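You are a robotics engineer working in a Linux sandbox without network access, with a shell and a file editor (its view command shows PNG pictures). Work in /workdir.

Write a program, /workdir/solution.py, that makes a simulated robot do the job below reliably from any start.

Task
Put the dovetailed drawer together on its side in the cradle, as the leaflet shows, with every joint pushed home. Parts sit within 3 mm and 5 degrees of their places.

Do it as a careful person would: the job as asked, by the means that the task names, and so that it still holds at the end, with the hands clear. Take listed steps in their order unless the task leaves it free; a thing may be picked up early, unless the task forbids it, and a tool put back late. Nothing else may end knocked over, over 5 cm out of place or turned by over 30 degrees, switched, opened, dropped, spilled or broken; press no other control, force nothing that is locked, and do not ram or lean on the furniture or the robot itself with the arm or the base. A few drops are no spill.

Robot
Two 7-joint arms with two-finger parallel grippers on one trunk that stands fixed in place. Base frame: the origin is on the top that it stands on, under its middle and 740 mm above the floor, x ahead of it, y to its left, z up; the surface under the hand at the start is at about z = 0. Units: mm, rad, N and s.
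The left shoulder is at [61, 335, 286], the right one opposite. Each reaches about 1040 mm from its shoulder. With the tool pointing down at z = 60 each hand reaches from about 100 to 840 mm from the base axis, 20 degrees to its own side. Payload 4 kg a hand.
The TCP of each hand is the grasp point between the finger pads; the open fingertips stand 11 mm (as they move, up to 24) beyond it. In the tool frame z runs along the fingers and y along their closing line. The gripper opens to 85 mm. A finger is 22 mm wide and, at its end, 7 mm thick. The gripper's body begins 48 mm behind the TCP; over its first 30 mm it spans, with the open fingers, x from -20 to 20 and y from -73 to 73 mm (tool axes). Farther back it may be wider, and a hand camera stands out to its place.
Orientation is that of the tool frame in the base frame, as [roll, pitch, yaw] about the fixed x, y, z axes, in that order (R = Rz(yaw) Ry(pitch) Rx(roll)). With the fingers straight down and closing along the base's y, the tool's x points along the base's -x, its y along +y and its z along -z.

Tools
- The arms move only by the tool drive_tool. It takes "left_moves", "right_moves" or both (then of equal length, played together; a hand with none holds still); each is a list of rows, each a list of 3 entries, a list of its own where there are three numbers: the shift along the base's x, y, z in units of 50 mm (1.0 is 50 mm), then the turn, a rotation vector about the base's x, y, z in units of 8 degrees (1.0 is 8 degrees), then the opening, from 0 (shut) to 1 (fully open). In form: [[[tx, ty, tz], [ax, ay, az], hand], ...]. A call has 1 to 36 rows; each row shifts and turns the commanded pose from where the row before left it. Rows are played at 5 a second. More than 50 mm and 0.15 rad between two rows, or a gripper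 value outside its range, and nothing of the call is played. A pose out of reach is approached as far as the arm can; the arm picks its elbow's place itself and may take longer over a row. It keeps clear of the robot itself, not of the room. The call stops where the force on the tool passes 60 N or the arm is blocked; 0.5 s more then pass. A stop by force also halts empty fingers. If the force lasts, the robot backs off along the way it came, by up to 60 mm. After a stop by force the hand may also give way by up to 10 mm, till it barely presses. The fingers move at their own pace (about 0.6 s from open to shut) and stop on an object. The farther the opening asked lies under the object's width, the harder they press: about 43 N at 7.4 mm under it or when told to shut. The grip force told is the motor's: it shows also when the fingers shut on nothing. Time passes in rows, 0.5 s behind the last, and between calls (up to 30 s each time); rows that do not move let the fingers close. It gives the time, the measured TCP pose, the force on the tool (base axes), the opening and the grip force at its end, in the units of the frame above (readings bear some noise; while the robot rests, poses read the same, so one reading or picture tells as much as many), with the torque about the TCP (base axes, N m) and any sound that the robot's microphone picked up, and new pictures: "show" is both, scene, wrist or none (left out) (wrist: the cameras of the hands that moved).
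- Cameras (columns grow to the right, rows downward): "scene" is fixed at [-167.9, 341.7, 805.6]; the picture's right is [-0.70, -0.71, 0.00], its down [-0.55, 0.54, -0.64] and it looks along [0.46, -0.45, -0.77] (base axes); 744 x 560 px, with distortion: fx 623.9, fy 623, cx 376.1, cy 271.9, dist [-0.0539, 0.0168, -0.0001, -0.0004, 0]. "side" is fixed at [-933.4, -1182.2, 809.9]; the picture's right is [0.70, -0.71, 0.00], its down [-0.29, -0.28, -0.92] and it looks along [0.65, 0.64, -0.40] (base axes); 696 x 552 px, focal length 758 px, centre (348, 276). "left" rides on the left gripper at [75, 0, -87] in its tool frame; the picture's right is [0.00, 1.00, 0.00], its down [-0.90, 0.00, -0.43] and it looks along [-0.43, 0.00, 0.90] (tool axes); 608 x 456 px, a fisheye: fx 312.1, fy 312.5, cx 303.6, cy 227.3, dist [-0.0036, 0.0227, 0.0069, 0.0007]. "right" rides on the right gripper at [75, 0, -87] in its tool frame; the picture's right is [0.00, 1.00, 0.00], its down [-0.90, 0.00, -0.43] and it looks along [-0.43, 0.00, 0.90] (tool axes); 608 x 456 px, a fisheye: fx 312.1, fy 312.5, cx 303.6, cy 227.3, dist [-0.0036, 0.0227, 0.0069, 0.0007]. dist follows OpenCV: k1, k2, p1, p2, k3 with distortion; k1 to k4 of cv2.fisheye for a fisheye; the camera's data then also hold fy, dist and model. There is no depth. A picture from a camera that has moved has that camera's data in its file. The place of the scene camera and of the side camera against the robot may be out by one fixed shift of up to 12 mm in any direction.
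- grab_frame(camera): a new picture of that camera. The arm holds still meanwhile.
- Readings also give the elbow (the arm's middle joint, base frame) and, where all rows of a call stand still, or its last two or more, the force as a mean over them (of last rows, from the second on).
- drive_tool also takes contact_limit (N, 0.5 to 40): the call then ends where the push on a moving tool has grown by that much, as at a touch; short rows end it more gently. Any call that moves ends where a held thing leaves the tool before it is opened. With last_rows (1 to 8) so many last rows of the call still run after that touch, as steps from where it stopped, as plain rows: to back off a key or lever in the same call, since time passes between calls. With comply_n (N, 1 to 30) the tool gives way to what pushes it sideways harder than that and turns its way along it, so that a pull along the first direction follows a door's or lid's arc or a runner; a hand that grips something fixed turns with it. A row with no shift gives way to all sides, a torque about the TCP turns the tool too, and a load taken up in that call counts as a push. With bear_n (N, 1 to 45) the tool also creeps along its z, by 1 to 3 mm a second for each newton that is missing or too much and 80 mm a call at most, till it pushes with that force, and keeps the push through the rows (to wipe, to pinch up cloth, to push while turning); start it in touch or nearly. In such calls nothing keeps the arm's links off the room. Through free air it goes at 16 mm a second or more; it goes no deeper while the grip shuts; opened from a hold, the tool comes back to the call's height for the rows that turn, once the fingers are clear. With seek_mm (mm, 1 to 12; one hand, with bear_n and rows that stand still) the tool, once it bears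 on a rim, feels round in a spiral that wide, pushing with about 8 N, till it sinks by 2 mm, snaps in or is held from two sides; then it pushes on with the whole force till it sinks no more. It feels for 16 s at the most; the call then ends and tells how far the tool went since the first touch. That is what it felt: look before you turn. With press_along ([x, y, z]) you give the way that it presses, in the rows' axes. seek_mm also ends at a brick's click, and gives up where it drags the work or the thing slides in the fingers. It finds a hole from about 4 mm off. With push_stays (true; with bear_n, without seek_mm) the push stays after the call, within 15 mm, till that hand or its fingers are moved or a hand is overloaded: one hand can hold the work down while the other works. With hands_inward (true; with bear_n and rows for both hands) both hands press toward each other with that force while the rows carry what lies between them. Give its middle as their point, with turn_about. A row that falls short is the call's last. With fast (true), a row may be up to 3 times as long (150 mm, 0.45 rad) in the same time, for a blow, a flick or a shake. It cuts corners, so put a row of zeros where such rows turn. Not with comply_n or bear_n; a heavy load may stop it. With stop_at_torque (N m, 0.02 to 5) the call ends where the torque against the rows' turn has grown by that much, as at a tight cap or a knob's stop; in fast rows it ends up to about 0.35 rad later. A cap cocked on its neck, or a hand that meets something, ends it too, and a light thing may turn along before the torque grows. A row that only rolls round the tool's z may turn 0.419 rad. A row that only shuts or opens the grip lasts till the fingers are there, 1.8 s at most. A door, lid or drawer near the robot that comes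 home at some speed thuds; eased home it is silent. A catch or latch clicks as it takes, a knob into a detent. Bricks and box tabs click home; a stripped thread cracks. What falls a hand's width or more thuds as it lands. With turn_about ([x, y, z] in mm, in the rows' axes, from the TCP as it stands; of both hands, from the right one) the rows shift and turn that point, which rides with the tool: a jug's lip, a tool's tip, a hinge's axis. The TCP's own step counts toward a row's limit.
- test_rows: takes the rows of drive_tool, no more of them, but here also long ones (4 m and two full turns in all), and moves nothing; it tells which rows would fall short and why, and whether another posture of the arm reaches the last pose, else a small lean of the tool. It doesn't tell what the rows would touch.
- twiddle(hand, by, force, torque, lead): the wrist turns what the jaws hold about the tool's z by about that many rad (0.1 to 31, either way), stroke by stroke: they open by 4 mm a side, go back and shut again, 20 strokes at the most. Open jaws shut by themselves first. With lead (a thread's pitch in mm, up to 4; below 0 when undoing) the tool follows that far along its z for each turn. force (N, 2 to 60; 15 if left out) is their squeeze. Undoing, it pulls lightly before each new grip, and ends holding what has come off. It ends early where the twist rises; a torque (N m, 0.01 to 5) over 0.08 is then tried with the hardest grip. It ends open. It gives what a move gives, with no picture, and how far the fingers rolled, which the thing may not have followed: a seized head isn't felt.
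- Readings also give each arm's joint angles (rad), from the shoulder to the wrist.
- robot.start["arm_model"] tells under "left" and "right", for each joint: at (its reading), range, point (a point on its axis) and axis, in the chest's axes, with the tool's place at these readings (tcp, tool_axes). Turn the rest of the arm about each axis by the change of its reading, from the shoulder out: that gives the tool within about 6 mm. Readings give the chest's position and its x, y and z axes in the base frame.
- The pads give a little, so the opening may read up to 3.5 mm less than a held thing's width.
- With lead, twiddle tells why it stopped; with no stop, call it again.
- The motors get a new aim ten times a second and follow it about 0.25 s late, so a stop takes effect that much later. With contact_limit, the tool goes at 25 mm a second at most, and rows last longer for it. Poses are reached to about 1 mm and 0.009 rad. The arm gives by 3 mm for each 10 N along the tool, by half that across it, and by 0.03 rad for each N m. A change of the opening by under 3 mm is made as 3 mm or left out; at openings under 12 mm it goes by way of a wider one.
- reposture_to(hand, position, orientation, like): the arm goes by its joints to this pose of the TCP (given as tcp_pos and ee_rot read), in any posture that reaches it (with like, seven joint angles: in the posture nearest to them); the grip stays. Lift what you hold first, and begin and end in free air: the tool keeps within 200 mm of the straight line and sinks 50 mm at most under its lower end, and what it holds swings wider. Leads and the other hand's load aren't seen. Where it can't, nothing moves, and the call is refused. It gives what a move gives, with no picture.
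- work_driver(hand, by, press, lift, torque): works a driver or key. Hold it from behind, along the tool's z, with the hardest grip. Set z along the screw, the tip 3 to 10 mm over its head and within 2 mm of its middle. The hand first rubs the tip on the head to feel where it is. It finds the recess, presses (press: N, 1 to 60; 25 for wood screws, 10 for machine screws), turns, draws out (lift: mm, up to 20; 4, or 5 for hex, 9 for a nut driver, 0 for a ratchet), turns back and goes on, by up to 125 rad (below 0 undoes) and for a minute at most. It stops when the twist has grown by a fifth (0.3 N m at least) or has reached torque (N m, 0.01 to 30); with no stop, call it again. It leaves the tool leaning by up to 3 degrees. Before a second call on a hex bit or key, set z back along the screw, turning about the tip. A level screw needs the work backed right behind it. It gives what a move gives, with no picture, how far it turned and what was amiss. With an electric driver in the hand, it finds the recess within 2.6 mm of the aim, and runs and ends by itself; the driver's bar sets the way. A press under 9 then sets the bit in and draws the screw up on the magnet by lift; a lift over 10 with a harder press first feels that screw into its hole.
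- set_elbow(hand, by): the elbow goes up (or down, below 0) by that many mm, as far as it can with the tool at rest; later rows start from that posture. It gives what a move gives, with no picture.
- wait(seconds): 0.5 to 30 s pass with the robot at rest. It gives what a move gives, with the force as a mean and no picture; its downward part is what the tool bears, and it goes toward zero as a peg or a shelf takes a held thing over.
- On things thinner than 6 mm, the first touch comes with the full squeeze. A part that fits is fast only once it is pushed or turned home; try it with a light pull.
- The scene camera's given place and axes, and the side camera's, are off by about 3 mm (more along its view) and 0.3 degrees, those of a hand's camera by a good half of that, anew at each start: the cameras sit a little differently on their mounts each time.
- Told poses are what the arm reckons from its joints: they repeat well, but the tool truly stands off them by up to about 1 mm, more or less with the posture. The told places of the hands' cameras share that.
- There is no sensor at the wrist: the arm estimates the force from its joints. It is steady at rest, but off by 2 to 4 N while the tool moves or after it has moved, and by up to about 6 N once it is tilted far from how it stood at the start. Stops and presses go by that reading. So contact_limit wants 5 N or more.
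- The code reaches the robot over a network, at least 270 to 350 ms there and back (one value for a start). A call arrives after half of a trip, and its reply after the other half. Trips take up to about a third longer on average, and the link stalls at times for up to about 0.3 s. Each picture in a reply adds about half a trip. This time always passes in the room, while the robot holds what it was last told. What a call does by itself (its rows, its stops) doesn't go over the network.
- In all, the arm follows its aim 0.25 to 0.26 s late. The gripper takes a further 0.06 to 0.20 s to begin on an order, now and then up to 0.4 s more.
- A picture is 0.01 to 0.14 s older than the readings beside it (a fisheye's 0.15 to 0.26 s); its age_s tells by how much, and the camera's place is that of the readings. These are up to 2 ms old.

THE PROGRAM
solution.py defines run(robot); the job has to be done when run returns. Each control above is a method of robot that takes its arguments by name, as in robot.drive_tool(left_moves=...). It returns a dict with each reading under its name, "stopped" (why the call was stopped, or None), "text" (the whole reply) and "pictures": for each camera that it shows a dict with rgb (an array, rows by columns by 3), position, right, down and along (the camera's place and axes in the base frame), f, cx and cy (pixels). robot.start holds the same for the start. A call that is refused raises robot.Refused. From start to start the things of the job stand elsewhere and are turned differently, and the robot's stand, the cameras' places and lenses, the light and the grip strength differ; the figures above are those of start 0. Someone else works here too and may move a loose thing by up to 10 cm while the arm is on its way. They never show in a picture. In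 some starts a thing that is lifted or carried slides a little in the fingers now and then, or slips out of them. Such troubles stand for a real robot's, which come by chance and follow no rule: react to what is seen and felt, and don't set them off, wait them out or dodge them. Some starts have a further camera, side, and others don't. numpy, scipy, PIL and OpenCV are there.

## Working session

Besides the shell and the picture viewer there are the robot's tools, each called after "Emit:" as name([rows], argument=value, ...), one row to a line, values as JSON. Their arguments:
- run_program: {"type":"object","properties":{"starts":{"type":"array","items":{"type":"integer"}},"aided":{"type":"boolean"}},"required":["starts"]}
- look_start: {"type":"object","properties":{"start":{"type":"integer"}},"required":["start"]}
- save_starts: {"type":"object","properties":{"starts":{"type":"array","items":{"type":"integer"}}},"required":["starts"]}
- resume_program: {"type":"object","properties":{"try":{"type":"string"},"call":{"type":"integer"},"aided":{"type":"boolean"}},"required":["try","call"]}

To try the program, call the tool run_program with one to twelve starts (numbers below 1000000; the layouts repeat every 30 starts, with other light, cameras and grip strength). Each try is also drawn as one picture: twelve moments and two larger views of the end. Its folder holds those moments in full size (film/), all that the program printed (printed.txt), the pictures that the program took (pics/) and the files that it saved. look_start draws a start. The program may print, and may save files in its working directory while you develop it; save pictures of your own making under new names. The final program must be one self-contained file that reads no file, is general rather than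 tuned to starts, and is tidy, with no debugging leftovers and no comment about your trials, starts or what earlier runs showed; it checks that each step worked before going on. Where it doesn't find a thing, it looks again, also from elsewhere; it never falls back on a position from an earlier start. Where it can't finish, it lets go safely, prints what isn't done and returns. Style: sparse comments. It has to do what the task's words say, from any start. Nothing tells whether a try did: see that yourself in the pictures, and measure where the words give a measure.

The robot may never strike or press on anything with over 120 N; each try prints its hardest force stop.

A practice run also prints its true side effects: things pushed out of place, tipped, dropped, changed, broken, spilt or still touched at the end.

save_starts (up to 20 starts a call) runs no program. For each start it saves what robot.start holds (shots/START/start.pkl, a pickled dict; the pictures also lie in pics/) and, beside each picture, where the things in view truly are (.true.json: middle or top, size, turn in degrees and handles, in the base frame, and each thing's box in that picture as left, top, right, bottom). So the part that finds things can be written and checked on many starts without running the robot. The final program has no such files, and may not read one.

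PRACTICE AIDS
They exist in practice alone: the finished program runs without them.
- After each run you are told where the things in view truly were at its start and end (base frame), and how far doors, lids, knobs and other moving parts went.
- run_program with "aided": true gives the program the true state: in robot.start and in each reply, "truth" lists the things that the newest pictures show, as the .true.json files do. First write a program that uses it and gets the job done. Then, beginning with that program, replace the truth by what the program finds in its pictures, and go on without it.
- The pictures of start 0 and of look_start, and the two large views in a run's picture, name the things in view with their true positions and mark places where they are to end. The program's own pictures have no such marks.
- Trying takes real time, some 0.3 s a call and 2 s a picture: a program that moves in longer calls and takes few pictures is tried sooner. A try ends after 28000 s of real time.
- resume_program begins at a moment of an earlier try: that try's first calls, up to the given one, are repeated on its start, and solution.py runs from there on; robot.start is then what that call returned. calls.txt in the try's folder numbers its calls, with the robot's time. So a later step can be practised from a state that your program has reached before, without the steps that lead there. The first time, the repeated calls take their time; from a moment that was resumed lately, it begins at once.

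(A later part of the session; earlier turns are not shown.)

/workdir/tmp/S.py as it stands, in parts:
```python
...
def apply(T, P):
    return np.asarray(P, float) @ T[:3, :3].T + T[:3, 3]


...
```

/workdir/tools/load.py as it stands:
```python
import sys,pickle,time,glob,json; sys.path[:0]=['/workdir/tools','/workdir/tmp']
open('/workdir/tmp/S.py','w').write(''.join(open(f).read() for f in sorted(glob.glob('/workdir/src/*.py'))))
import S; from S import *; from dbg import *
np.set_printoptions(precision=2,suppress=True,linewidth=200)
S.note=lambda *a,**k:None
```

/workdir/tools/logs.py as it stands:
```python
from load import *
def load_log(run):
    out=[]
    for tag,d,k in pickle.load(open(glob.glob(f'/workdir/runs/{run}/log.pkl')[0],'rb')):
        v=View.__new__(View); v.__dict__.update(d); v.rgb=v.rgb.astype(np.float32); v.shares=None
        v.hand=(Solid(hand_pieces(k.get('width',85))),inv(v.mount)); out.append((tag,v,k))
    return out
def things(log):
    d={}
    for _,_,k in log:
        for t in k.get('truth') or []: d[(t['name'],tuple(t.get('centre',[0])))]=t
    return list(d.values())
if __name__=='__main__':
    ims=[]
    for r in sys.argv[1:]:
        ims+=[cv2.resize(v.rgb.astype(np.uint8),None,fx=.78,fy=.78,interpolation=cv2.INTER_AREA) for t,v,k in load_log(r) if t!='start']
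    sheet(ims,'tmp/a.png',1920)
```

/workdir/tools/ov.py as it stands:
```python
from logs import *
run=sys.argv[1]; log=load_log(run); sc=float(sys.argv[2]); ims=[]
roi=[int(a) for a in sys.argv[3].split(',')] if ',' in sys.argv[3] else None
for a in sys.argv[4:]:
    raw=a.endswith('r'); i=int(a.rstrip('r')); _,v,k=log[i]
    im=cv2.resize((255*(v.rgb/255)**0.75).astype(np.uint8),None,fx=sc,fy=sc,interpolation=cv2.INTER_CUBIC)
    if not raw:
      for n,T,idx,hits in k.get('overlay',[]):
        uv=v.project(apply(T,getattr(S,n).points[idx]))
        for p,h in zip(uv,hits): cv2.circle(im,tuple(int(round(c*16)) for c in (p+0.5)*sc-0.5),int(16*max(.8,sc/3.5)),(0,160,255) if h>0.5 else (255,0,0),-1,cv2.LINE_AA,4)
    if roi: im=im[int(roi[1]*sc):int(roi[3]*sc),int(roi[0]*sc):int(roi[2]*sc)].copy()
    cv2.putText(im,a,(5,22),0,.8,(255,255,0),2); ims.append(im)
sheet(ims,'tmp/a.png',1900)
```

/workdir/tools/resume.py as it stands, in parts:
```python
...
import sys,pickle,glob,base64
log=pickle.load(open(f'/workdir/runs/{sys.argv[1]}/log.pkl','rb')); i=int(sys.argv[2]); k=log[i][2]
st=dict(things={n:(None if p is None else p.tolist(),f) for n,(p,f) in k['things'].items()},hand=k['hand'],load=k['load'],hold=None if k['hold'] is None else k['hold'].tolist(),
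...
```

Emit:
run_program(starts=[92,94,95,97,101,103,104,114], aided=true)

```text
start 92: the program ran to its end; ended at 1972 s after 522 calls; force stops 0; side effects: none; picture: runs/025_start92/film.png
truly, at the start (base frame, mm): drawer front middle [139.0, 143.0, 60.0], turned -131.0 degrees; drawer back middle [428.0, 287.0, 68.0], turned 9.0 degrees; drawer bottom middle [252.0, -154.0, 60.0], turned 9.0 degrees; divider middle [330.0, 271.0, 60.0], turned 9.0 degrees; divider middle [379.0, 279.0, 60.0], turned 9.0 degrees; upper drawer side middle [290.0, -347.0, 10.0], turned 93.0 degrees; carton leaflet middle [631.0, 355.0, 133.0], turned 90.0 degrees; lower drawer side middle [320.0, 20.0, 15.0], turned -90.0 degrees; slim diamond middle [470.0, 375.0, 10.0], turned -83.0 degrees; slim diamond middle [470.0, 470.0, 10.0], turned -99.0 degrees; slim diamond middle [375.0, 422.0, 10.0], turned -86.0 degrees; panel block middle [252.0, -157.0, 15.0], turned -81.0 degrees; slotted block middle [354.0, 275.0, 15.0], turned 9.0 degrees; drawer leaflet middle [604.0, -215.0, 133.0], turned -92.0 degrees; slim diamond middle [280.0, 375.0, 10.0], turned -96.0 degrees; slim diamond middle [280.0, 470.0, 10.0], turned -82.0 degrees
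truly, at the end (base frame, mm): drawer front middle [319.0, 120.0, 69.0], turned -90.0 degrees; drawer back middle [319.0, -68.0, 69.0], turned -90.0 degrees; drawer bottom middle [338.0, 22.0, 69.0], turned -90.0 degrees; divider middle [313.0, 49.0, 69.0], turned 90.0 degrees; divider middle [313.0, -6.0, 69.0], turned 90.0 degrees; upper drawer side middle [319.0, 22.0, 123.0], turned -90.0 degrees; lower drawer side middle [319.0, 21.0, 15.0], turned -90.0 degrees; panel block middle [253.0, -159.0, 15.0], turned -82.0 degrees; slotted block middle [354.0, 275.0, 15.0], turned 9.0 degrees; drawer leaflet middle [604.0, -215.0, 133.0], turned -92.0 degrees; board rest middle [301.0, -292.0, 7.0], turned -124.0 degrees; slim diamond middle [280.0, 375.0, 10.0], turned -96.0 degrees
Setback: the bottom doesn't go home.
Setback: the second divider doesn't go home.
Setback: the fingers met something on their way to the upper side.
Setback: the upper side slipped out of the fingers.
The bottom isn't home.
The first divider isn't home.
The second divider isn't home.
Setback: the upper side isn't where it was seen.
The front isn't home.
The back isn't home.
Setback: the upper side is nowhere to be seen.
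fitted [0, 0, 0, 0, 0, 0] calls 522 views 152

start 94: the program ran to its end; ended at 1745 s after 467 calls; force stops 0; side effects: none; picture: runs/025_start94/film.png
truly, at the start (base frame, mm): drawer front middle [178.0, 190.0, 60.0], turned -143.0 degrees; drawer back middle [439.0, 97.0, 68.0], turned -12.0 degrees; drawer bottom middle [408.0, -249.0, 60.0], turned 13.0 degrees; divider middle [341.0, 117.0, 60.0], turned -12.0 degrees; divider middle [390.0, 107.0, 60.0], turned -12.0 degrees; upper drawer side middle [281.0, -467.0, 6.0], turned 171.0 degrees; drawer leaflet middle [630.0, -275.0, 133.0], turned -90.0 degrees; slotted block middle [366.0, 112.0, 15.0], turned -12.0 degrees; slim diamond middle [470.0, 275.0, 10.0], turned -83.0 degrees; panel block middle [408.0, -251.0, 15.0], turned -77.0 degrees; slim diamond middle [375.0, 322.0, 10.0], turned -86.0 degrees; carton leaflet middle [631.0, 255.0, 133.0], turned 90.0 degrees; slim diamond middle [280.0, 275.0, 10.0], turned -96.0 degrees; slim diamond middle [470.0, 370.0, 10.0], turned -99.0 degrees; board rest middle [370.0, -375.0, 7.0], turned -90.0 degrees; slim diamond middle [280.0, 370.0, 10.0], turned -82.0 degrees
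truly, at the end (base frame, mm): drawer front middle [318.0, 40.0, 66.0], turned -91.0 degrees; drawer back middle [299.0, -246.0, 14.0], turned 90.0 degrees; drawer bottom middle [414.0, -178.0, 26.0], turned 19.0 degrees; divider middle [191.0, 200.0, 52.0], turned -92.0 degrees; divider middle [166.0, 127.0, 52.0], turned -91.0 degrees; upper drawer side middle [190.0, -40.0, 6.0], turned -90.0 degrees; panel block middle [407.0, -250.0, 15.0], turned -77.0 degrees; drawer leaflet middle [630.0, -275.0, 133.0], turned -90.0 degrees; lower drawer side middle [319.0, -81.0, 15.0], turned -90.0 degrees; board rest middle [370.0, -375.0, 7.0], turned -90.0 degrees; slim diamond middle [280.0, 370.0, 10.0], turned -82.0 degrees; ten-sided frame middle [335.0, 550.0, 12.0], turned -90.0 degrees; slim diamond middle [375.0, 322.0, 10.0], turned -86.0 degrees; slotted block middle [365.0, 112.0, 15.0], turned -12.0 degrees; slim diamond middle [280.0, 275.0, 10.0], turned -96.0 degrees; slim diamond middle [470.0, 370.0, 10.0], turned -99.0 degrees
The back leans; setting it upright.
Setback: the upper side slipped out of the fingers.
The front isn't home.
The bottom isn't home.
The first divider isn't home.
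The second divider isn't home.
Setback: the front slipped out of the fingers.
solution.py:926: RuntimeWarning: invalid value encountered in arccos
  lean = np.arccos(-tool[2, 2])
The back isn't home.
Setback: the back isn't where it was seen.
Setback: there is no way to take hold of the bottom.
Setback: there is no way to take hold of the bottom.
Setback: there is no way to take hold of the bottom.
fitted [0, 0, 0, 0, 0, 0] calls 467 views 143

start 95: the program ran to its end; ended at 758 s after 226 calls; force stops 0; side effects: none; picture: runs/025_start95/film.png
truly, at the start (base frame, mm): drawer front middle [326.0, -24.0, 60.0], turned -123.0 degrees; drawer back middle [356.0, 266.0, 68.0], turned -10.0 degrees; drawer bottom middle [222.0, -159.0, 60.0], turned 30.0 degrees; divider middle [257.0, 282.0, 60.0], turned -10.0 degrees; divider middle [306.0, 274.0, 60.0], turned -10.0 degrees; upper drawer side middle [303.0, -353.0, 15.0], turned -128.0 degrees; drawer leaflet middle [528.0, -106.0, 133.0], turned -89.0 degrees; carton leaflet middle [531.0, 355.0, 133.0], turned 90.0 degrees; slim diamond middle [370.0, 375.0, 10.0], turned -83.0 degrees; board rest middle [270.0, -275.0, 7.0], turned -90.0 degrees; slotted block middle [282.0, 278.0, 15.0], turned -10.0 degrees; panel block middle [223.0, -161.0, 15.0], turned -60.0 degrees; slim diamond middle [370.0, 470.0, 10.0], turned -99.0 degrees; slim diamond middle [275.0, 422.0, 10.0], turned -86.0 degrees; lower drawer side middle [220.0, 20.0, 15.0], turned -90.0 degrees; slim diamond middle [180.0, 375.0, 10.0], turned -96.0 degrees
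truly, at the end (base frame, mm): drawer front middle [220.0, 119.0, 69.0], turned -89.0 degrees; drawer back middle [220.0, -70.0, 69.0], turned -90.0 degrees; drawer bottom middle [239.0, 19.0, 69.0], turned 90.0 degrees; divider middle [213.0, -8.0, 69.0], turned 90.0 degrees; divider middle [213.0, 48.0, 69.0], turned -90.0 degrees; upper drawer side middle [220.0, 20.0, 123.0], turned -90.0 degrees; slim diamond middle [275.0, 422.0, 10.0], turned -86.0 degrees; slim diamond middle [370.0, 470.0, 10.0], turned -99.0 degrees; slim diamond middle [370.0, 375.0, 10.0], turned -83.0 degrees; slim diamond middle [180.0, 470.0, 10.0], turned -82.0 degrees; slim diamond middle [180.0, 375.0, 10.0], turned -96.0 degrees; carton leaflet middle [531.0, 355.0, 133.0], turned 90.0 degrees; slotted block middle [282.0, 278.0, 15.0], turned -10.0 degrees; ten-sided frame middle [235.0, 650.0, 12.0], turned -90.0 degrees; board rest middle [270.0, -275.0, 7.0], turned -90.0 degrees
Setback: the bottom slipped out of the fingers.
fitted [1, 1, 1, 1, 1, 1] calls 226 views 68

start 97: the program ran to its end; ended at 730 s after 232 calls; force stops 0; side effects: none; picture: runs/025_start97/film.png
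truly, at the start (base frame, mm): drawer front middle [125.0, 86.0, 60.0], turned 159.0 degrees; drawer back middle [452.0, 177.0, 68.0], turned -26.0 degrees; drawer bottom middle [354.0, -156.0, 60.0], turned 34.0 degrees; divider middle [362.0, 220.0, 60.0], turned -26.0 degrees; divider middle [407.0, 199.0, 60.0], turned -26.0 degrees; upper drawer side middle [369.0, -412.0, 6.0], turned -41.0 degrees; carton leaflet middle [631.0, 355.0, 133.0], turned 90.0 degrees; slotted block middle [384.0, 209.0, 15.0], turned -26.0 degrees; slim diamond middle [470.0, 375.0, 10.0], turned -83.0 degrees; drawer leaflet middle [638.0, -161.0, 133.0], turned -89.0 degrees; slim diamond middle [375.0, 422.0, 10.0], turned -86.0 degrees; panel block middle [355.0, -158.0, 15.0], turned -56.0 degrees; slim diamond middle [470.0, 470.0, 10.0], turned -99.0 degrees; slim diamond middle [280.0, 375.0, 10.0], turned -96.0 degrees; lower drawer side middle [320.0, 20.0, 15.0], turned -90.0 degrees; board rest middle [370.0, -275.0, 7.0], turned -90.0 degrees
truly, at the end (base frame, mm): drawer front middle [319.0, 118.0, 69.0], turned -90.0 degrees; drawer back middle [320.0, -70.0, 69.0], turned -90.0 degrees; drawer bottom middle [339.0, 19.0, 69.0], turned 90.0 degrees; divider middle [313.0, 47.0, 69.0], turned -90.0 degrees; divider middle [313.0, -9.0, 69.0], turned -90.0 degrees; upper drawer side middle [319.0, 19.0, 123.0], turned -90.0 degrees; slim diamond middle [280.0, 470.0, 10.0], turned -82.0 degrees; slim diamond middle [280.0, 375.0, 10.0], turned -96.0 degrees; slim diamond middle [375.0, 422.0, 10.0], turned -86.0 degrees; slim diamond middle [470.0, 470.0, 10.0], turned -99.0 degrees; slim diamond middle [470.0, 375.0, 10.0], turned -83.0 degrees; ten-sided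 frame middle [335.0, 650.0, 12.0], turned -90.0 degrees; slotted block middle [384.0, 209.0, 15.0], turned -26.0 degrees; board rest middle [370.0, -275.0, 7.0], turned -90.0 degrees; carton leaflet middle [631.0, 355.0, 133.0], turned 90.0 degrees
The back leans; setting it upright.
Setback: the first divider isn't where it was seen.
fitted [1, 1, 1, 1, 1, 1] calls 232 views 69

start 101: the program ran to its end; ended at 658 s after 226 calls; force stops 0; side effects: none; picture: runs/025_start101/film.png
truly, at the start (base frame, mm): drawer front middle [348.0, 79.0, 60.0], turned -157.0 degrees; drawer back middle [392.0, 188.0, 68.0], turned -6.0 degrees; drawer bottom middle [325.0, -196.0, 60.0], turned 14.0 degrees; divider middle [292.0, 198.0, 60.0], turned -6.0 degrees; divider middle [342.0, 193.0, 60.0], turned -6.0 degrees; upper drawer side middle [329.0, -329.0, 20.0], turned -177.0 degrees; drawer leaflet middle [580.0, -170.0, 133.0], turned -101.0 degrees; panel block middle [325.0, -198.0, 15.0], turned -76.0 degrees; carton leaflet middle [581.0, 305.0, 133.0], turned 90.0 degrees; slotted block middle [317.0, 196.0, 15.0], turned -6.0 degrees; board rest middle [357.0, -346.0, 7.0], turned -86.0 degrees; slim diamond middle [420.0, 325.0, 10.0], turned -83.0 degrees; slim diamond middle [325.0, 372.0, 10.0], turned -86.0 degrees; lower drawer side middle [270.0, -30.0, 15.0], turned -90.0 degrees; slim diamond middle [420.0, 420.0, 10.0], turned -99.0 degrees; slim diamond middle [230.0, 325.0, 10.0], turned -96.0 degrees
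truly, at the end (base frame, mm): drawer front middle [270.0, 69.0, 69.0], turned -90.0 degrees; drawer back middle [270.0, -120.0, 69.0], turned -91.0 degrees; drawer bottom middle [289.0, -30.0, 69.0], turned 90.0 degrees; divider middle [263.0, -58.0, 69.0], turned -90.0 degrees; divider middle [264.0, -2.0, 69.0], turned -90.0 degrees; upper drawer side middle [270.0, -30.0, 123.0], turned -90.0 degrees; slim diamond middle [230.0, 420.0, 10.0], turned -82.0 degrees; slim diamond middle [325.0, 372.0, 10.0], turned -86.0 degrees; slim diamond middle [420.0, 420.0, 10.0], turned -99.0 degrees; slim diamond middle [230.0, 325.0, 10.0], turned -96.0 degrees; ten-sided frame middle [285.0, 600.0, 12.0], turned -90.0 degrees; slim diamond middle [420.0, 325.0, 10.0], turned -83.0 degrees; board rest middle [357.0, -346.0, 7.0], turned -85.0 degrees; carton leaflet middle [581.0, 305.0, 133.0], turned 90.0 degrees; slotted block middle [317.0, 196.0, 15.0], turned -6.0 degrees
fitted [1, 1, 1, 1, 1, 1] calls 226 views 57

start 103: the program ran to its end; ended at 914 s after 149 calls; force stops 0; side effects: none; picture: runs/025_start103/film.png
truly, at the start (base frame, mm): drawer front middle [474.0, -68.0, 15.0], turned -72.0 degrees; drawer back middle [374.0, 145.0, 68.0], turned 25.0 degrees; drawer bottom middle [282.0, -236.0, 60.0], turned -6.0 degrees; divider middle [283.0, 103.0, 60.0], turned 25.0 degrees; divider middle [329.0, 124.0, 60.0], turned 25.0 degrees; upper drawer side middle [390.0, -462.0, 9.0], turned -82.0 degrees; drawer leaflet middle [612.0, -293.0, 133.0], turned -84.0 degrees; board rest middle [370.0, -375.0, 7.0], turned -90.0 degrees; slotted block middle [306.0, 113.0, 15.0], turned 25.0 degrees; lower drawer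 side middle [320.0, -80.0, 15.0], turned -90.0 degrees; panel block middle [282.0, -239.0, 15.0], turned -96.0 degrees; slim diamond middle [280.0, 275.0, 10.0], turned -96.0 degrees; slim diamond middle [470.0, 275.0, 10.0], turned -83.0 degrees; slim diamond middle [375.0, 322.0, 10.0], turned -86.0 degrees; carton leaflet middle [631.0, 255.0, 133.0], turned 90.0 degrees
truly, at the end (base frame, mm): drawer front middle [474.0, -68.0, 15.0], turned -72.0 degrees; drawer back middle [374.0, 145.0, 68.0], turned 25.0 degrees; drawer bottom middle [282.0, -236.0, 60.0], turned -6.0 degrees; divider middle [283.0, 103.0, 60.0], turned 25.0 degrees; divider middle [329.0, 124.0, 60.0], turned 25.0 degrees; upper drawer side middle [390.0, -462.0, 9.0], turned -82.0 degrees; lower drawer side middle [320.0, -80.0, 15.0], turned -90.0 degrees; drawer leaflet middle [612.0, -293.0, 133.0], turned -84.0 degrees; panel block middle [282.0, -239.0, 15.0], turned -96.0 degrees; slotted block middle [306.0, 113.0, 15.0], turned 25.0 degrees; slim diamond middle [280.0, 370.0, 10.0], turned -82.0 degrees; board rest middle [370.0, -375.0, 7.0], turned -90.0 degrees; ten-sided frame middle [335.0, 550.0, 12.0], turned -90.0 degrees; slim diamond middle [375.0, 322.0, 10.0], turned -86.0 degrees; slim diamond middle [280.0, 275.0, 10.0], turned -96.0 degrees; slim diamond middle [470.0, 370.0, 10.0], turned -99.0 degrees
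Setback: there is no way to take hold of the front.
Setback: there is no way to take hold of the front.
Setback: the front isn't where it was seen.
Setback: there is no way to take hold of the front.
Setback: there is no way to take hold of the front.
Setback: there is no way to take hold of the front.
fitted [0, 0, 0, 0, 0, 0] calls 149 views 74

start 104: the program ran to its end; ended at 903 s after 261 calls; force stops 0; side effects: none; picture: runs/025_start104/film.png
truly, at the start (base frame, mm): drawer front middle [409.0, -189.0, 60.0], turned 162.0 degrees; drawer back middle [366.0, 86.0, 68.0], turned 17.0 degrees; drawer bottom middle [211.0, -303.0, 60.0], turned -30.0 degrees; divider middle [270.0, 56.0, 60.0], turned 17.0 degrees; divider middle [318.0, 71.0, 60.0], turned 17.0 degrees; upper drawer side middle [212.0, -530.0, 6.0], turned -61.0 degrees; drawer leaflet middle [571.0, -259.0, 133.0], turned -86.0 degrees; board rest middle [320.0, -425.0, 7.0], turned -90.0 degrees; carton leaflet middle [581.0, 205.0, 133.0], turned 90.0 degrees; panel block middle [209.0, -305.0, 15.0], turned -120.0 degrees; knob pack middle [800.0, -40.0, 16.0], turned -176.0 degrees; slotted block middle [294.0, 64.0, 15.0], turned 17.0 degrees; slim diamond middle [420.0, 225.0, 10.0], turned -83.0 degrees; lower drawer side middle [270.0, -130.0, 15.0], turned -90.0 degrees
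truly, at the end (base frame, mm): drawer front middle [270.0, -32.0, 69.0], turned -90.0 degrees; drawer back middle [269.0, -220.0, 69.0], turned -90.0 degrees; drawer bottom middle [289.0, -131.0, 69.0], turned 90.0 degrees; divider middle [263.0, -158.0, 69.0], turned -90.0 degrees; divider middle [263.0, -103.0, 69.0], turned -90.0 degrees; upper drawer side middle [270.0, -131.0, 123.0], turned -90.0 degrees; ten-sided frame middle [285.0, 500.0, 12.0], turned -90.0 degrees; board rest middle [320.0, -425.0, 7.0], turned -90.0 degrees; slim diamond middle [230.0, 320.0, 10.0], turned -82.0 degrees; slim diamond middle [420.0, 320.0, 10.0], turned -99.0 degrees; slim diamond middle [325.0, 272.0, 10.0], turned -86.0 degrees; panel block middle [209.0, -305.0, 15.0], turned -120.0 degrees; slim diamond middle [230.0, 225.0, 10.0], turned -96.0 degrees; slim diamond middle [420.0, 225.0, 10.0], turned -83.0 degrees; broad diamond middle [420.0, 680.0, 10.0], turned -99.0 degrees; parquetry leaflet middle [589.0, 660.0, 133.0], turned -90.0 degrees
Setback: the front slipped out of the fingers.
Setback: the fingers met something on their way to the upper side.
fitted [1, 1, 1, 1, 1, 1] calls 261 views 81

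start 114: the program ran to its end; ended at 845 s after 156 calls; force stops 0; side effects: none; picture: runs/025_start114/film.png
truly, at the start (base frame, mm): drawer front middle [226.0, 173.0, 28.0], turned -138.0 degrees; drawer back middle [422.0, 209.0, 68.0], turned -5.0 degrees; drawer bottom middle [401.0, -194.0, 60.0], turned 19.0 degrees; divider middle [322.0, 218.0, 60.0], turned -5.0 degrees; divider middle [372.0, 213.0, 60.0], turned -5.0 degrees; upper drawer side middle [434.0, -375.0, 18.0], turned 47.0 degrees; drawer leaflet middle [637.0, -141.0, 133.0], turned -90.0 degrees; panel block middle [402.0, -196.0, 15.0], turned -71.0 degrees; slotted block middle [347.0, 215.0, 15.0], turned -5.0 degrees; lower drawer side middle [320.0, -30.0, 15.0], turned -90.0 degrees; slim diamond middle [470.0, 325.0, 10.0], turned -83.0 degrees; carton leaflet middle [631.0, 305.0, 133.0], turned 90.0 degrees; board rest middle [370.0, -325.0, 7.0], turned -90.0 degrees; slim diamond middle [375.0, 372.0, 10.0], turned -86.0 degrees; slim diamond middle [280.0, 325.0, 10.0], turned -96.0 degrees; slim diamond middle [470.0, 420.0, 10.0], turned -99.0 degrees
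truly, at the end (base frame, mm): drawer front middle [220.0, 162.0, 15.0], turned -138.0 degrees; drawer back middle [422.0, 209.0, 68.0], turned -5.0 degrees; drawer bottom middle [401.0, -194.0, 60.0], turned 19.0 degrees; divider middle [322.0, 218.0, 60.0], turned -5.0 degrees; divider middle [372.0, 213.0, 60.0], turned -5.0 degrees; upper drawer side middle [434.0, -375.0, 18.0], turned 47.0 degrees; slotted block middle [347.0, 215.0, 15.0], turned -5.0 degrees; lower drawer side middle [320.0, -30.0, 15.0], turned -90.0 degrees; slim diamond middle [280.0, 325.0, 10.0], turned -96.0 degrees; slim diamond middle [375.0, 372.0, 10.0], turned -86.0 degrees; slim diamond middle [470.0, 325.0, 10.0], turned -83.0 degrees; slim diamond middle [280.0, 420.0, 10.0], turned -82.0 degrees; board rest middle [370.0, -325.0, 7.0], turned -90.0 degrees; panel block middle [402.0, -196.0, 15.0], turned -71.0 degrees; slim diamond middle [470.0, 420.0, 10.0], turned -99.0 degrees; carton leaflet middle [631.0, 305.0, 133.0], turned 90.0 degrees
solution.py:926: RuntimeWarning: invalid value encountered in arccos
  lean = np.arccos(-tool[2, 2])
Setback: the fingers missed the front.
Setback: there is no way to take hold of the front.
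Setback: there is no way to take hold of the front.
Setback: there is no way to take hold of the front.
Setback: there is no way to take hold of the front.
Setback: there is no way to take hold of the front.
fitted [0, 0, 0, 0, 0, 0] calls 156 views 75
```

```bash
cd /workdir; grep -v "travel\|accept\| land \| slip .*moved=False" runs/025_start92/notes.txt | sed -n '30,150p' | cut -c1-170 | awk '{ if ($3=="review" && $0 ~ /ok=True leans=False/) next; print}' | head -90
```

```text
#84 v25 approach bottom off=[-0.01 -0.06 0.06 | -1 -0 0]
#87 v25 grip bottom width=4.00 squeeze=37.50 force=[ 0.2  2.6 -0.3]
#91 v26 sight bottom fit=q0.80 n1048 x=([-0.54 2.30 -0.29 | 1 2 -4] [-0.14 0.02 0.48 | 0 -1 -1])
#94 v27 sight bottom fit=q0.81 n1938 x=([-0.72 2.28 -0.39 | 0 2 -6] [1.03 0.09 -0.02 | 0 -0 -0])
#96 v28 sight bottom fit=q0.82 n2602 x=([-0.74 2.23 -0.40 | -1 1 -5] [0.98 0.15 -0.35 | 0 1 -1])
#101 v28 lined bottom miss=[-0.34 -0.11 115.59 | 1 -1 -1]
#102 v28 sink bottom to=76 miss=[-0.04 0.29 75.89 | 1 -1 -1] f=[0.4 1.1 0.6] stop=False
#104 v28 sway bottom to=38 miss=[0.08 0.19 37.69 | 1 1 1] f=[-0.6 -0.2  0.5] stop=False
#105 v28 sink bottom to=8 miss=[-0.24 0.28 7.79 | 3 -1 -1] f=[-0.3  3.2  1. ] stop=False
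#106 v28 sink bottom to=-2 miss=[0.06 0.29 7.29 | 8 -1 1] f=[-1.5  1.6  1.8] stop=True
#107 v28 sway bottom to=-2 miss=[-0.17 0.17 6.99 | 10 2 2] f=[-0.6  2.3  1.4] stop=True
#108 v28 sway bottom to=-2 miss=[0.78 0.07 6.59 | 10 1 2] f=[0.5 0.7 1.6] stop=True
#109 v28 sway bottom to=-2 miss=[-1.24 0.57 6.79 | 10 -1 2] f=[1.3 0.2 1.1] stop=True
#110 v28 sway bottom to=-2 miss=[-0.07 0.57 6.59 | 10 2 3] f=[-0.9 -0.5  1.1] stop=True
#111 v28 sway bottom to=-2 miss=[1.24 1.17 6.49 | 10 4 3] f=[-1.3  2.1  0.2] stop=True
#112 v28 sway bottom to=-2 miss=[-0.06 0.87 6.79 | 10 4 3] f=[0.2 1.1 2.1] stop=True
#112 v28 SETBACK the bottom doesn't go home 
#113 v28 plan bottom hand=right cost=0.53 span=4.00 start=[338.30 20.40 230.40 | 1 4 -1576] end=[254.12 -158.11 101.98 | -3 1 152]
#115 v29 held bottom fit=q0.78 c0.98 m0.78 n87 off=[0.27 -3.12 -1.23 | -56 -9 -1]
#117 v29 down bottom off=[0.03 0.34 8.51 | -2 0 -2] f=[0.  1.6 2. ]
#121 v31 plan bottom hand=right cost=1.83 span=4.00 start=[253.61 -158.04 102.06 | -3 -0 153] end=[339.37 18.62 112.03 | 2 -6 -1567]
#123 v32 approach bottom off=[-2.83 1.44 -0.09 | 1 -38 -6]
#124 v33 approach bottom off=[0.03 -0.01 0.12 | -1 1 2]
#127 v33 grip bottom width=4.00 squeeze=37.90 force=[0.5 4.4 1.6]
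#131 v34 sight bottom fit=q0.82 n1043 x=([-0.51 2.74 1.08 | 0 1 -2] [0.19 -0.04 -0.24 | -0 1 1])
#134 v35 sight bottom fit=q0.83 n1909 x=([-0.26 2.68 -0.01 | -0 0 -3] [0.31 -0.03 -0.49 | 0 2 0])
#136 v36 sight bottom fit=q0.83 n2578 x=([-0.19 2.59 -0.52 | -1 1 -3] [0.37 -0.02 -0.65 | 1 2 0])
#141 v36 lined bottom miss=[0.02 0.59 116.33 | 0 2 -0]
#142 v36 sink bottom to=76 miss=[-0.18 -0.21 76.03 | 0 2 -0] f=[ 2.3  2.5 -0.4] stop=False
#144 v36 sway bottom to=38 miss=[-0.18 -0.21 38.43 | 0 2 -0] f=[ 0.8  1.3 -1.6] stop=False
#145 v36 sink bottom to=8 miss=[-0.28 -0.03 8.03 | 2 2 -0] f=[2.7 1.6 0.2] stop=False
#146 v36 sink bottom to=-2 miss=[-0.18 0.09 0.34 | 5 2 -0] f=[ 0.5 -0.7  8. ] stop=False
#147 v36 press bottom miss=[0.04 0.35 0.34 | 4 4 -0] force=[-0.2 -1.8 13.9]
#148 v36 relax bottom miss=[-0.08 0.45 0.43 | 4 2 -0] force=[1.  0.4 4.1]
#153 v38 plan first divider hand=left cost=2.30 span=8.00 start=[330.70 269.61 101.41 | -5 1 -1411] end=[313.66 46.22 111.39 | -2 -5 4]
#160 v39 approach first divider off=[0.24 0.27 0.22 | -6 -2 13]
#161 v40 approach first divider off=[0.06 -0.02 0.08 | -1 2 -2]
#164 v40 grip first divider width=8.00 squeeze=41.70 force=[-0.8 -0.7 -0.2]
#168 v41 sight first divider fit=q0.78 n955 x=([-1.13 2.13 -1.32 | -1 3 -3] [0.46 -0.12 0.59 | 0 3 -1])
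#171 v42 sight first divider fit=q0.67 n1785 x=([-0.84 2.11 0.19 | 0 -1 6] [0.35 -0.14 0.60 | 1 -3 -1])
#173 v43 sight first divider fit=q0.69 n2596 x=([-0.06 1.85 -0.70 | -1 0 -3] [0.48 -0.14 0.63 | 1 2 -1])
#177 v43 lined first divider miss=[-0.13 -0.14 7.41 | 1 -1 -0]
#178 v43 sink first divider to=-2 miss=[0.32 -0.14 -0.49 | 1 0 -0] f=[-1.3  1.   5.5] stop=False
#179 v43 press first divider miss=[0.52 -0.34 -0.59 | 1 0 -0] force=[-3.   2.2 11.2]
#180 v43 relax first divider miss=[0.52 -0.23 -0.49 | -1 0 1] force=[-0.8 -0.6  2.7]
#184 v45 plan second divider hand=left cost=2.06 span=8.00 start=[379.94 276.88 101.48 | -1 -1 -1410] end=[313.89 -9.18 111.51 | -2 -5 4]
#186 v46 approach second divider off=[-0.81 0.15 0.05 | 10 1 12]
#187 v47 approach second divider off=[-0.03 -0.32 0.07 | -9 -1 -5]
#190 v47 grip second divider width=8.00 squeeze=41.00 force=[-1.3 -1.4 -0.1]
#194 v48 sight second divider fit=q0.76 n1086 x=([-0.40 1.99 -0.83 | -1 3 -4] [0.21 -0.21 -0.07 | -0 1 -1])
#197 v49 sight second divider fit=q0.78 n2094 x=([-0.42 1.58 -1.13 | -1 4 -3] [0.77 -0.22 0.43 | -1 6 -0])
#199 v50 sight second divider fit=q0.77 n3063 x=([-0.49 1.54 -1.09 | 0 3 -2] [1.19 -0.20 1.60 | 0 -2 0])
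#201 v50 lined second divider miss=[0.04 -0.14 7.47 | 0 1 -1]
#202 v50 sink second divider to=-2 miss=[0.14 -0.14 3.27 | 0 1 -1] f=[-1.8  0.3 -0.3] stop=True
#203 v50 sway second divider to=-2 miss=[-0.16 0.17 3.27 | 0 1 -1] f=[-1.  -1.2  0.7] stop=True
#204 v50 sway second divider to=-2 miss=[-0.25 -0.53 3.27 | 0 3 -1] f=[-1.2 -0.2  1.4] stop=True
#207 v50 lined second divider miss=[0.23 0.36 7.37 | 0 -1 -1]
#208 v50 sink second divider to=-2 miss=[0.23 0.06 3.27 | 0 -1 -1] f=[-1.3  0.7  0. ] stop=True
#209 v50 sway second divider to=-2 miss=[0.25 -0.41 3.07 | 5 3 -1] f=[-1.4 -1.  -1.1] stop=True
#210 v50 sway second divider to=-2 miss=[0.05 -0.71 3.07 | 5 3 -1] f=[-1.5  1.2 -0.2] stop=True
#213 v51 sight second divider fit=q0.82 n984 x=([-0.68 0.91 -0.78 | 1 2 -1] [0.86 -0.23 0.31 | -0 5 -1])
#215 v52 sight second divider fit=q0.80 n1899 x=([-0.60 0.69 -0.51 | 0 1 -0] [0.67 -0.24 -0.13 | -1 3 -1])
#216 v52 lined second divider miss=[0.14 -0.65 7.54 | 7 3 -2]
#217 v52 sink second divider to=-2 miss=[0.33 -1.01 4.44 | 1 1 -2] f=[-0.1  0.7  1.6] stop=True
#218 v52 sway second divider to=-2 miss=[0.23 -0.21 4.34 | 1 1 -2] f=[ 0.  -0.8 -0.6] stop=True
#219 v52 sway second divider to=-2 miss=[0.13 0.38 4.34 | 3 1 -2] f=[-1.  -0.4  0. ] stop=True
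#222 v52 lined second divider miss=[0.53 -1.02 7.44 | 3 1 0]
#223 v52 sink second divider to=-2 miss=[0.63 -1.22 7.34 | 3 1 0] f=[-0.7 -0.4 -0.3] stop=True
#224 v52 sway second divider to=-2 miss=[0.33 -0.14 3.14 | 5 1 0] f=[-1.3  0.7 -0.2] stop=True
#225 v52 sway second divider to=-2 miss=[0.19 -1.07 3.24 | 2 2 0] f=[-0.8 -0.2 -0.8] stop=True
#228 v53 sight second divider fit=q0.82 n983 x=([-0.75 0.64 -0.54 | 1 1 1] [0.55 -0.19 0.22 | -0 4 -1])
#230 v54 sight second divider fit=q0.80 n1899 x=([-0.92 0.62 -0.40 | 0 2 1] [0.57 -0.20 0.27 | -0 4 -0])
#245 v54 lined second divider miss=[-0.25 -0.06 7.31 | 4 -0 -1]
#246 v54 sink second divider to=-2 miss=[0.15 -0.76 2.81 | 4 -0 -1] f=[-1.9  0.2 -0.8] stop=True
#247 v54 sway second divider to=-2 miss=[0.15 -0.24 2.81 | 2 -0 -1] f=[ 0.2 -0.6 -0.1] stop=True
#248 v54 sway second divider to=-2 miss=[0.48 1.14 2.71 | 4 2 -1] f=[-0.4 -0.4  0.8] stop=True
#249 v54 SETBACK the second divider doesn't go home 
#250 v54 plan second divider hand=left cost=1.93 span=8.00 start=[313.40 -8.50 123.10 | 1 -3 4] end=[190.27 8.20 94.19 | -0 -7 -0]
#251 v55 held second divider fit=q0.86 c0.73 m0.86 n122 off=[0.40 -1.54 -0.64 | 0 1 -73]
#253 v55 down second divider off=[0.86 0.15 2.77 | 2 1 -1] f=[-0.2 -0.8 -0.1]
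#257 v57 plan second divider hand=left cost=1.88 span=8.00 start=[190.00 8.00 93.61 | 0 0 0] end=[313.89 -9.18 111.51 | -2 -5 4]
#258 v58 approach second divider off=[0.72 1.26 -0.07 | -6 -1 77]
#259 v59 approach second divider off=[0.00 0.01 0.03 | -0 -1 1]
#262 v59 grip second divider width=8.00 squeeze=42.00 force=[-1.3 -0.8 -0.5]
#266 v60 sight second divider fit=q0.79 n1076 x=([-1.33 1.87 -0.58 | -1 3 1] [-0.66 -0.18 -0.81 | 0 2 -1])
#269 v61 sight second divider fit=q0.79 n2035 x=([-1.14 2.17 -0.24 | -3 2 -3] [-0.54 -0.20 -1.04 | 0 2 -1])
#271 v62 sight second divider fit=q0.77 n2944 x=([-0.81 2.29 -0.50 | -1 2 -1] [-0.36 -0.20 -1.13 | 0 7 -0])
#278 v62 lined second divider miss=[0.20 -0.03 7.16 | 1 1 1]
#279 v62 sink second divider to=-2 miss=[0.20 0.03 0.76 | 0 1 1] f=[-1.5 -0.5  5.2] stop=False
#280 v62 press second divider miss=[0.32 -0.33 0.66 | 1 3 1] force=[-2.1  0.3 14. ]
```

```bash
cd /workdir; export OMP_NUM_THREADS=1 OPENBLAS_NUM_THREADS=1; cat > tools/tr.py <<'EOF'
"tr.py RUN idx... : truth of drawer parts relative to the lower side"
import sys,pickle,numpy as np
log=pickle.load(open(f'/workdir/runs/{sys.argv[1]}/log.pkl','rb'))
low=None
for i,(t,d,k) in enumerate(log):
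    tr=k.get('truth') or []
    for t in tr:
        if t['name']=='lower drawer side': low=np.array(t['centre'])
    if str(i) in sys.argv[2:]:
        print(i,'low',low,' '.join('%s%s t%d;'%(t['name'].replace('drawer','').strip()[:5],(np.array(t['centre'])-low).astype(int).tolist(),t['tilt']) for t in tr if ('drawer' in t['name'] or 'divider' in t['name']) and 'leaf' not in t['name'] and 'lower' not in t['name']))
EOF
python tools/tr.py 025_start92 28 29 30 31 36 37 50 51 52 54 62; python tools/ov.py 025_start92 3 170,90,440,330 49r 49 50r 50 53r 54
```

```text
28 low [319.  20.  15.] front[1, 100, 54] t0; back[0, -89, 54] t0; botto[19, 1, 166] t1; divid[11, 251, 45] t0; divid[60, 259, 45] t0; upper[-29, -367, -5] t3;
29 low [320.  21.  15.] front[0, 99, 54] t0; back[0, -90, 54] t0; botto[-68, -180, 83] t0; divid[10, 250, 45] t0; divid[59, 258, 45] t0; upper[-30, -368, -5] t3;
30 low [320.  21.  15.] front[0, 99, 54] t0; back[0, -90, 54] t0; botto[-70, -182, 45] t2; divid[10, 250, 45] t0; divid[59, 258, 45] t0; upper[-30, -368, -5] t3;
31 low [320.  21.  15.] front[0, 99, 54] t0; back[0, -90, 54] t0; botto[-70, -182, 45] t2; divid[10, 250, 45] t0; divid[59, 258, 45] t0; upper[-30, -368, -5] t3;
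36 low [320.  21.  15.] front[0, 99, 54] t0; back[0, -90, 54] t0; botto[18, 1, 173] t0; divid[10, 250, 45] t0; divid[59, 258, 45] t0; upper[-30, -368, -5] t3;
37 low [320.  21.  15.] front[0, 100, 54] t1; back[0, -89, 54] t0; botto[19, 1, 54] t0; divid[10, 250, 45] t0; divid[59, 258, 45] t0; upper[-30, -368, -5] t3;
50 low [320.  21.  15.] front[0, 99, 54] t0; back[0, -89, 54] t0; botto[19, 1, 54] t0; divid[-6, 28, 54] t0; divid[-8, -28, 60] t0; upper[-30, -368, -5] t3;
51 low [320.  20.  15.] front[0, 99, 54] t0; back[0, -89, 54] t0; botto[19, 1, 54] t0; divid[-6, 28, 54] t0; divid[-14, -41, 70] t0; upper[-30, -367, -5] t3;
52 low [320.  20.  15.] front[0, 99, 54] t0; back[0, -89, 54] t0; botto[19, 1, 54] t0; divid[-6, 28, 54] t0; divid[-8, -28, 61] t0; upper[-30, -367, -5] t3;
54 low [320.  20.  15.] front[0, 99, 54] t0; back[0, -90, 54] t0; botto[19, 0, 54] t0; divid[-6, 27, 54] t0; divid[-7, -28, 62] t0; upper[-30, -367, -5] t3;
62 low [320.  21.  15.] front[0, 99, 54] t0; back[0, -89, 54] t0; botto[19, 1, 54] t0; divid[-6, 28, 54] t0; divid[-10, -27, 64] t0; upper[-30, -368, -5] t3;
```

View /workdir/tmp/a.png

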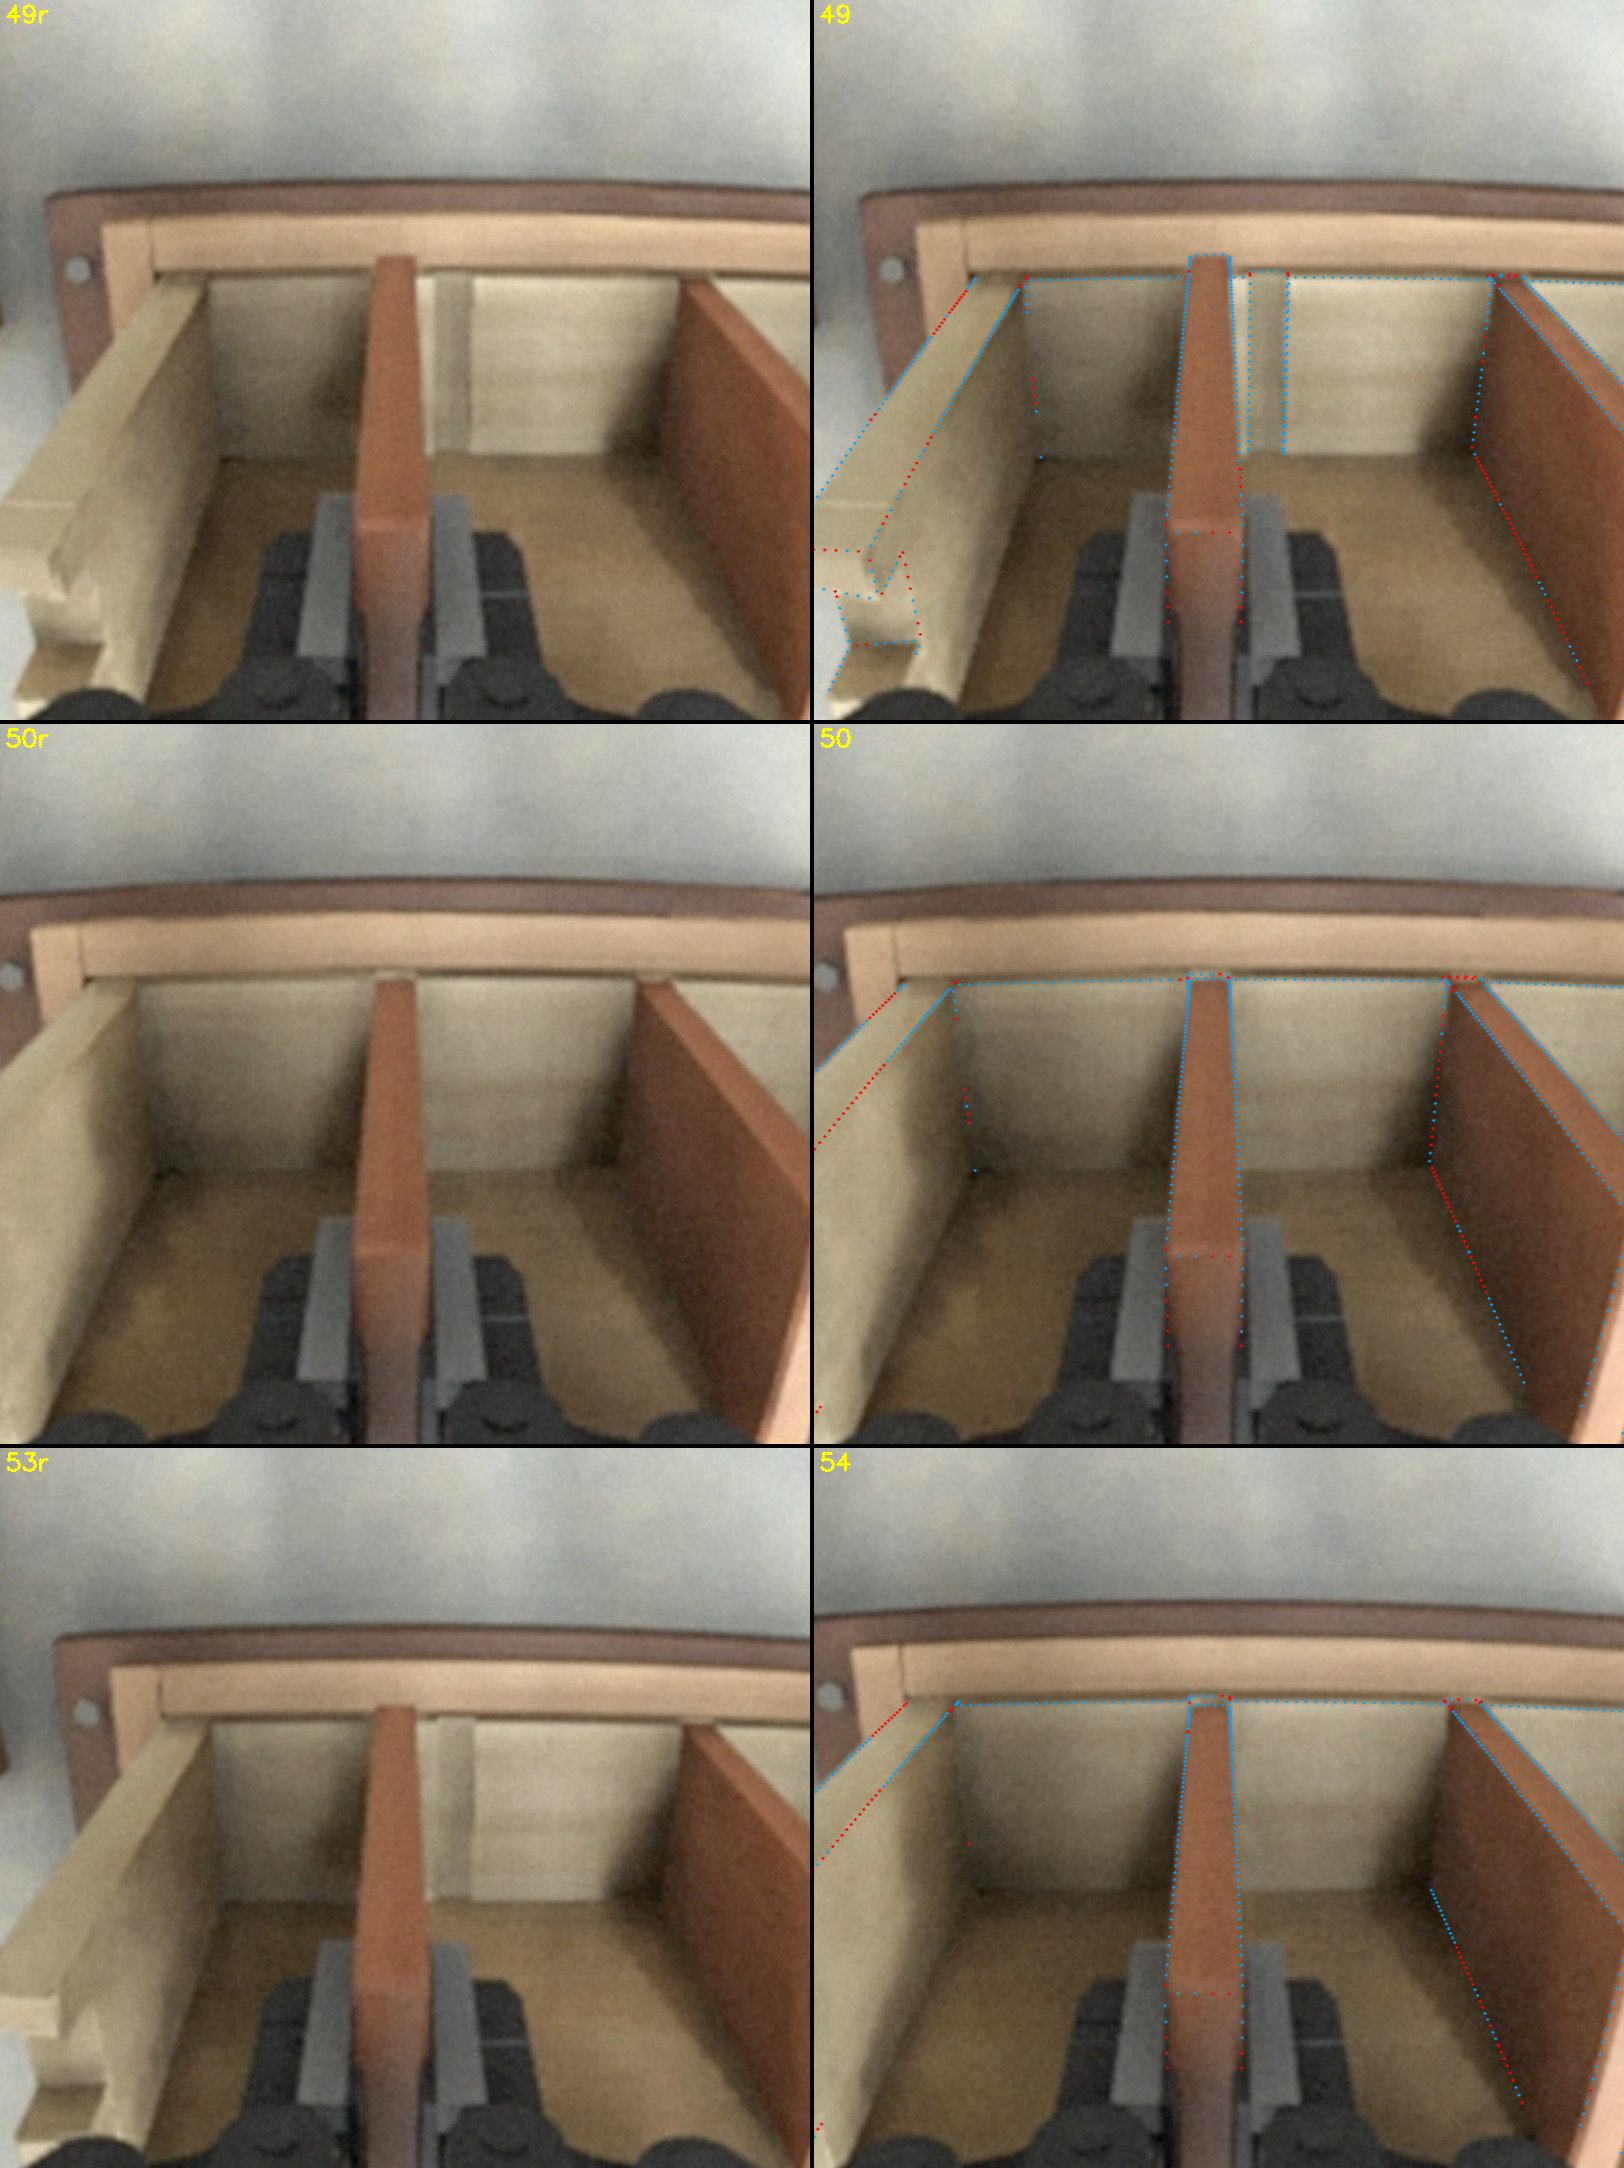

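```bash
cd /workdir; export OMP_NUM_THREADS=1 OPENBLAS_NUM_THREADS=1; cat > tools/slides.py <<'EOF'
"slides.py RUNGLOB : true slide of the held part (against the hold at the grip) at each view"
from logs import *
NAME={'bottom':'drawer bottom','front':'drawer front','back':'drawer back','upper side':'upper drawer side'}
def true_off(v,k,hold):
    T=v.tool@hold; c=apply(T,[0,9.5*(k['load']=='front'),0])
    ts=[t for t in k['truth'] or [] if t['name']==NAME.get(k['load'],'divider')]
    if not ts: return None
    t=min(ts,key=lambda t:np.linalg.norm(t['centre']-c)); return t['centre']-c,t['tilt']
def carries(log):
    out=[];prev=None
    for i,(_,v,k) in enumerate(log):
        if k['load']:
            if prev!=k['load']: out.append([])
            out[-1].append((i,v,k))
        prev=k['load']
    return out
if __name__=='__main__':
  for r in sorted(glob.glob('runs/'+sys.argv[1])):
    log=load_log(r.split('/')[-1]); print(r)
    for c in carries(log):
        h0=c[0][2]['hold']; o=[true_off(v,k,h0) for i,v,k in c]; last=true_off(c[-1][1],c[-1][2],c[-1][2]['hold'])
        if any(x is not None and np.linalg.norm(x[0])>2.5 for x in o):
            print('  %-14s v%d'%(c[0][2]['load'],c[0][0]),' '.join('(%.0f %.0f %.0f t%d)'%(*x[0],x[1]) if x else '-' for x in o[:6]),'| left',last and last[0].round(0))
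EOF
python tools/slides.py '025_*'
```

```text
runs/025_start101
  bottom         v30 (1 -1 -0 t0) (0 -2 -0 t0) (1 -2 -1 t0) | left [ 1. -2. -1.]
runs/025_start103
runs/025_start104
  bottom         v39 (-1 -0 -4 t0) (0 0 -5 t0) (0 -0 -4 t0) | left [-0. -1. -3.]
runs/025_start114
runs/025_start92
  bottom         v26 (-0 2 -7 t1) (-0 2 -7 t1) (-0 1 -7 t1) (-2 -0 -7 t0) | left [-1. -0. -7.]
  bottom         v34 (-1 2 0 t0) (-0 1 0 t0) (-1 2 -1 t0) | left [-1.  1. -1.]
  second divider v48 (-1 0 -5 t0) (-1 1 -4 t0) (-2 0 -5 t0) (-1 1 -5 t0) (-1 1 -4 t0) (-1 0 -3 t0) | left [ 0.  1. -4.]
  upper side     v82 (-0 -1 -1 t0) (-0 -1 -0 t0) (-1 -2 0 t0) (-0 -1 -4 t0) (-0 -1 -4 t0) (-1 -1 -4 t0) | left [-1.  1. -3.]
runs/025_start94
  upper side     v49 (1 -1 -1 t0) (-0 -0 -1 t0) (0 -1 -7 t0) (0 -1 -8 t0) | left [ 0. -1. -7.]
  second divider v101 (0 -0 -7 t0) | left [ 0. -0. -7.]
  bottom         v106 (-9 -1 4 t3) | left [-9. -1.  4.]
runs/025_start95
  back           v19 (-1 0 -4 t0) (0 -0 -4 t0) (-0 -0 -4 t0) | left [-1. -0. -0.]
  upper side     v62 (1 -1 -1 t0) (1 -1 -1 t0) (-0 -1 -7 t0) (1 -1 -7 t0) | left [ 1. -1. -1.]
runs/025_start97
```

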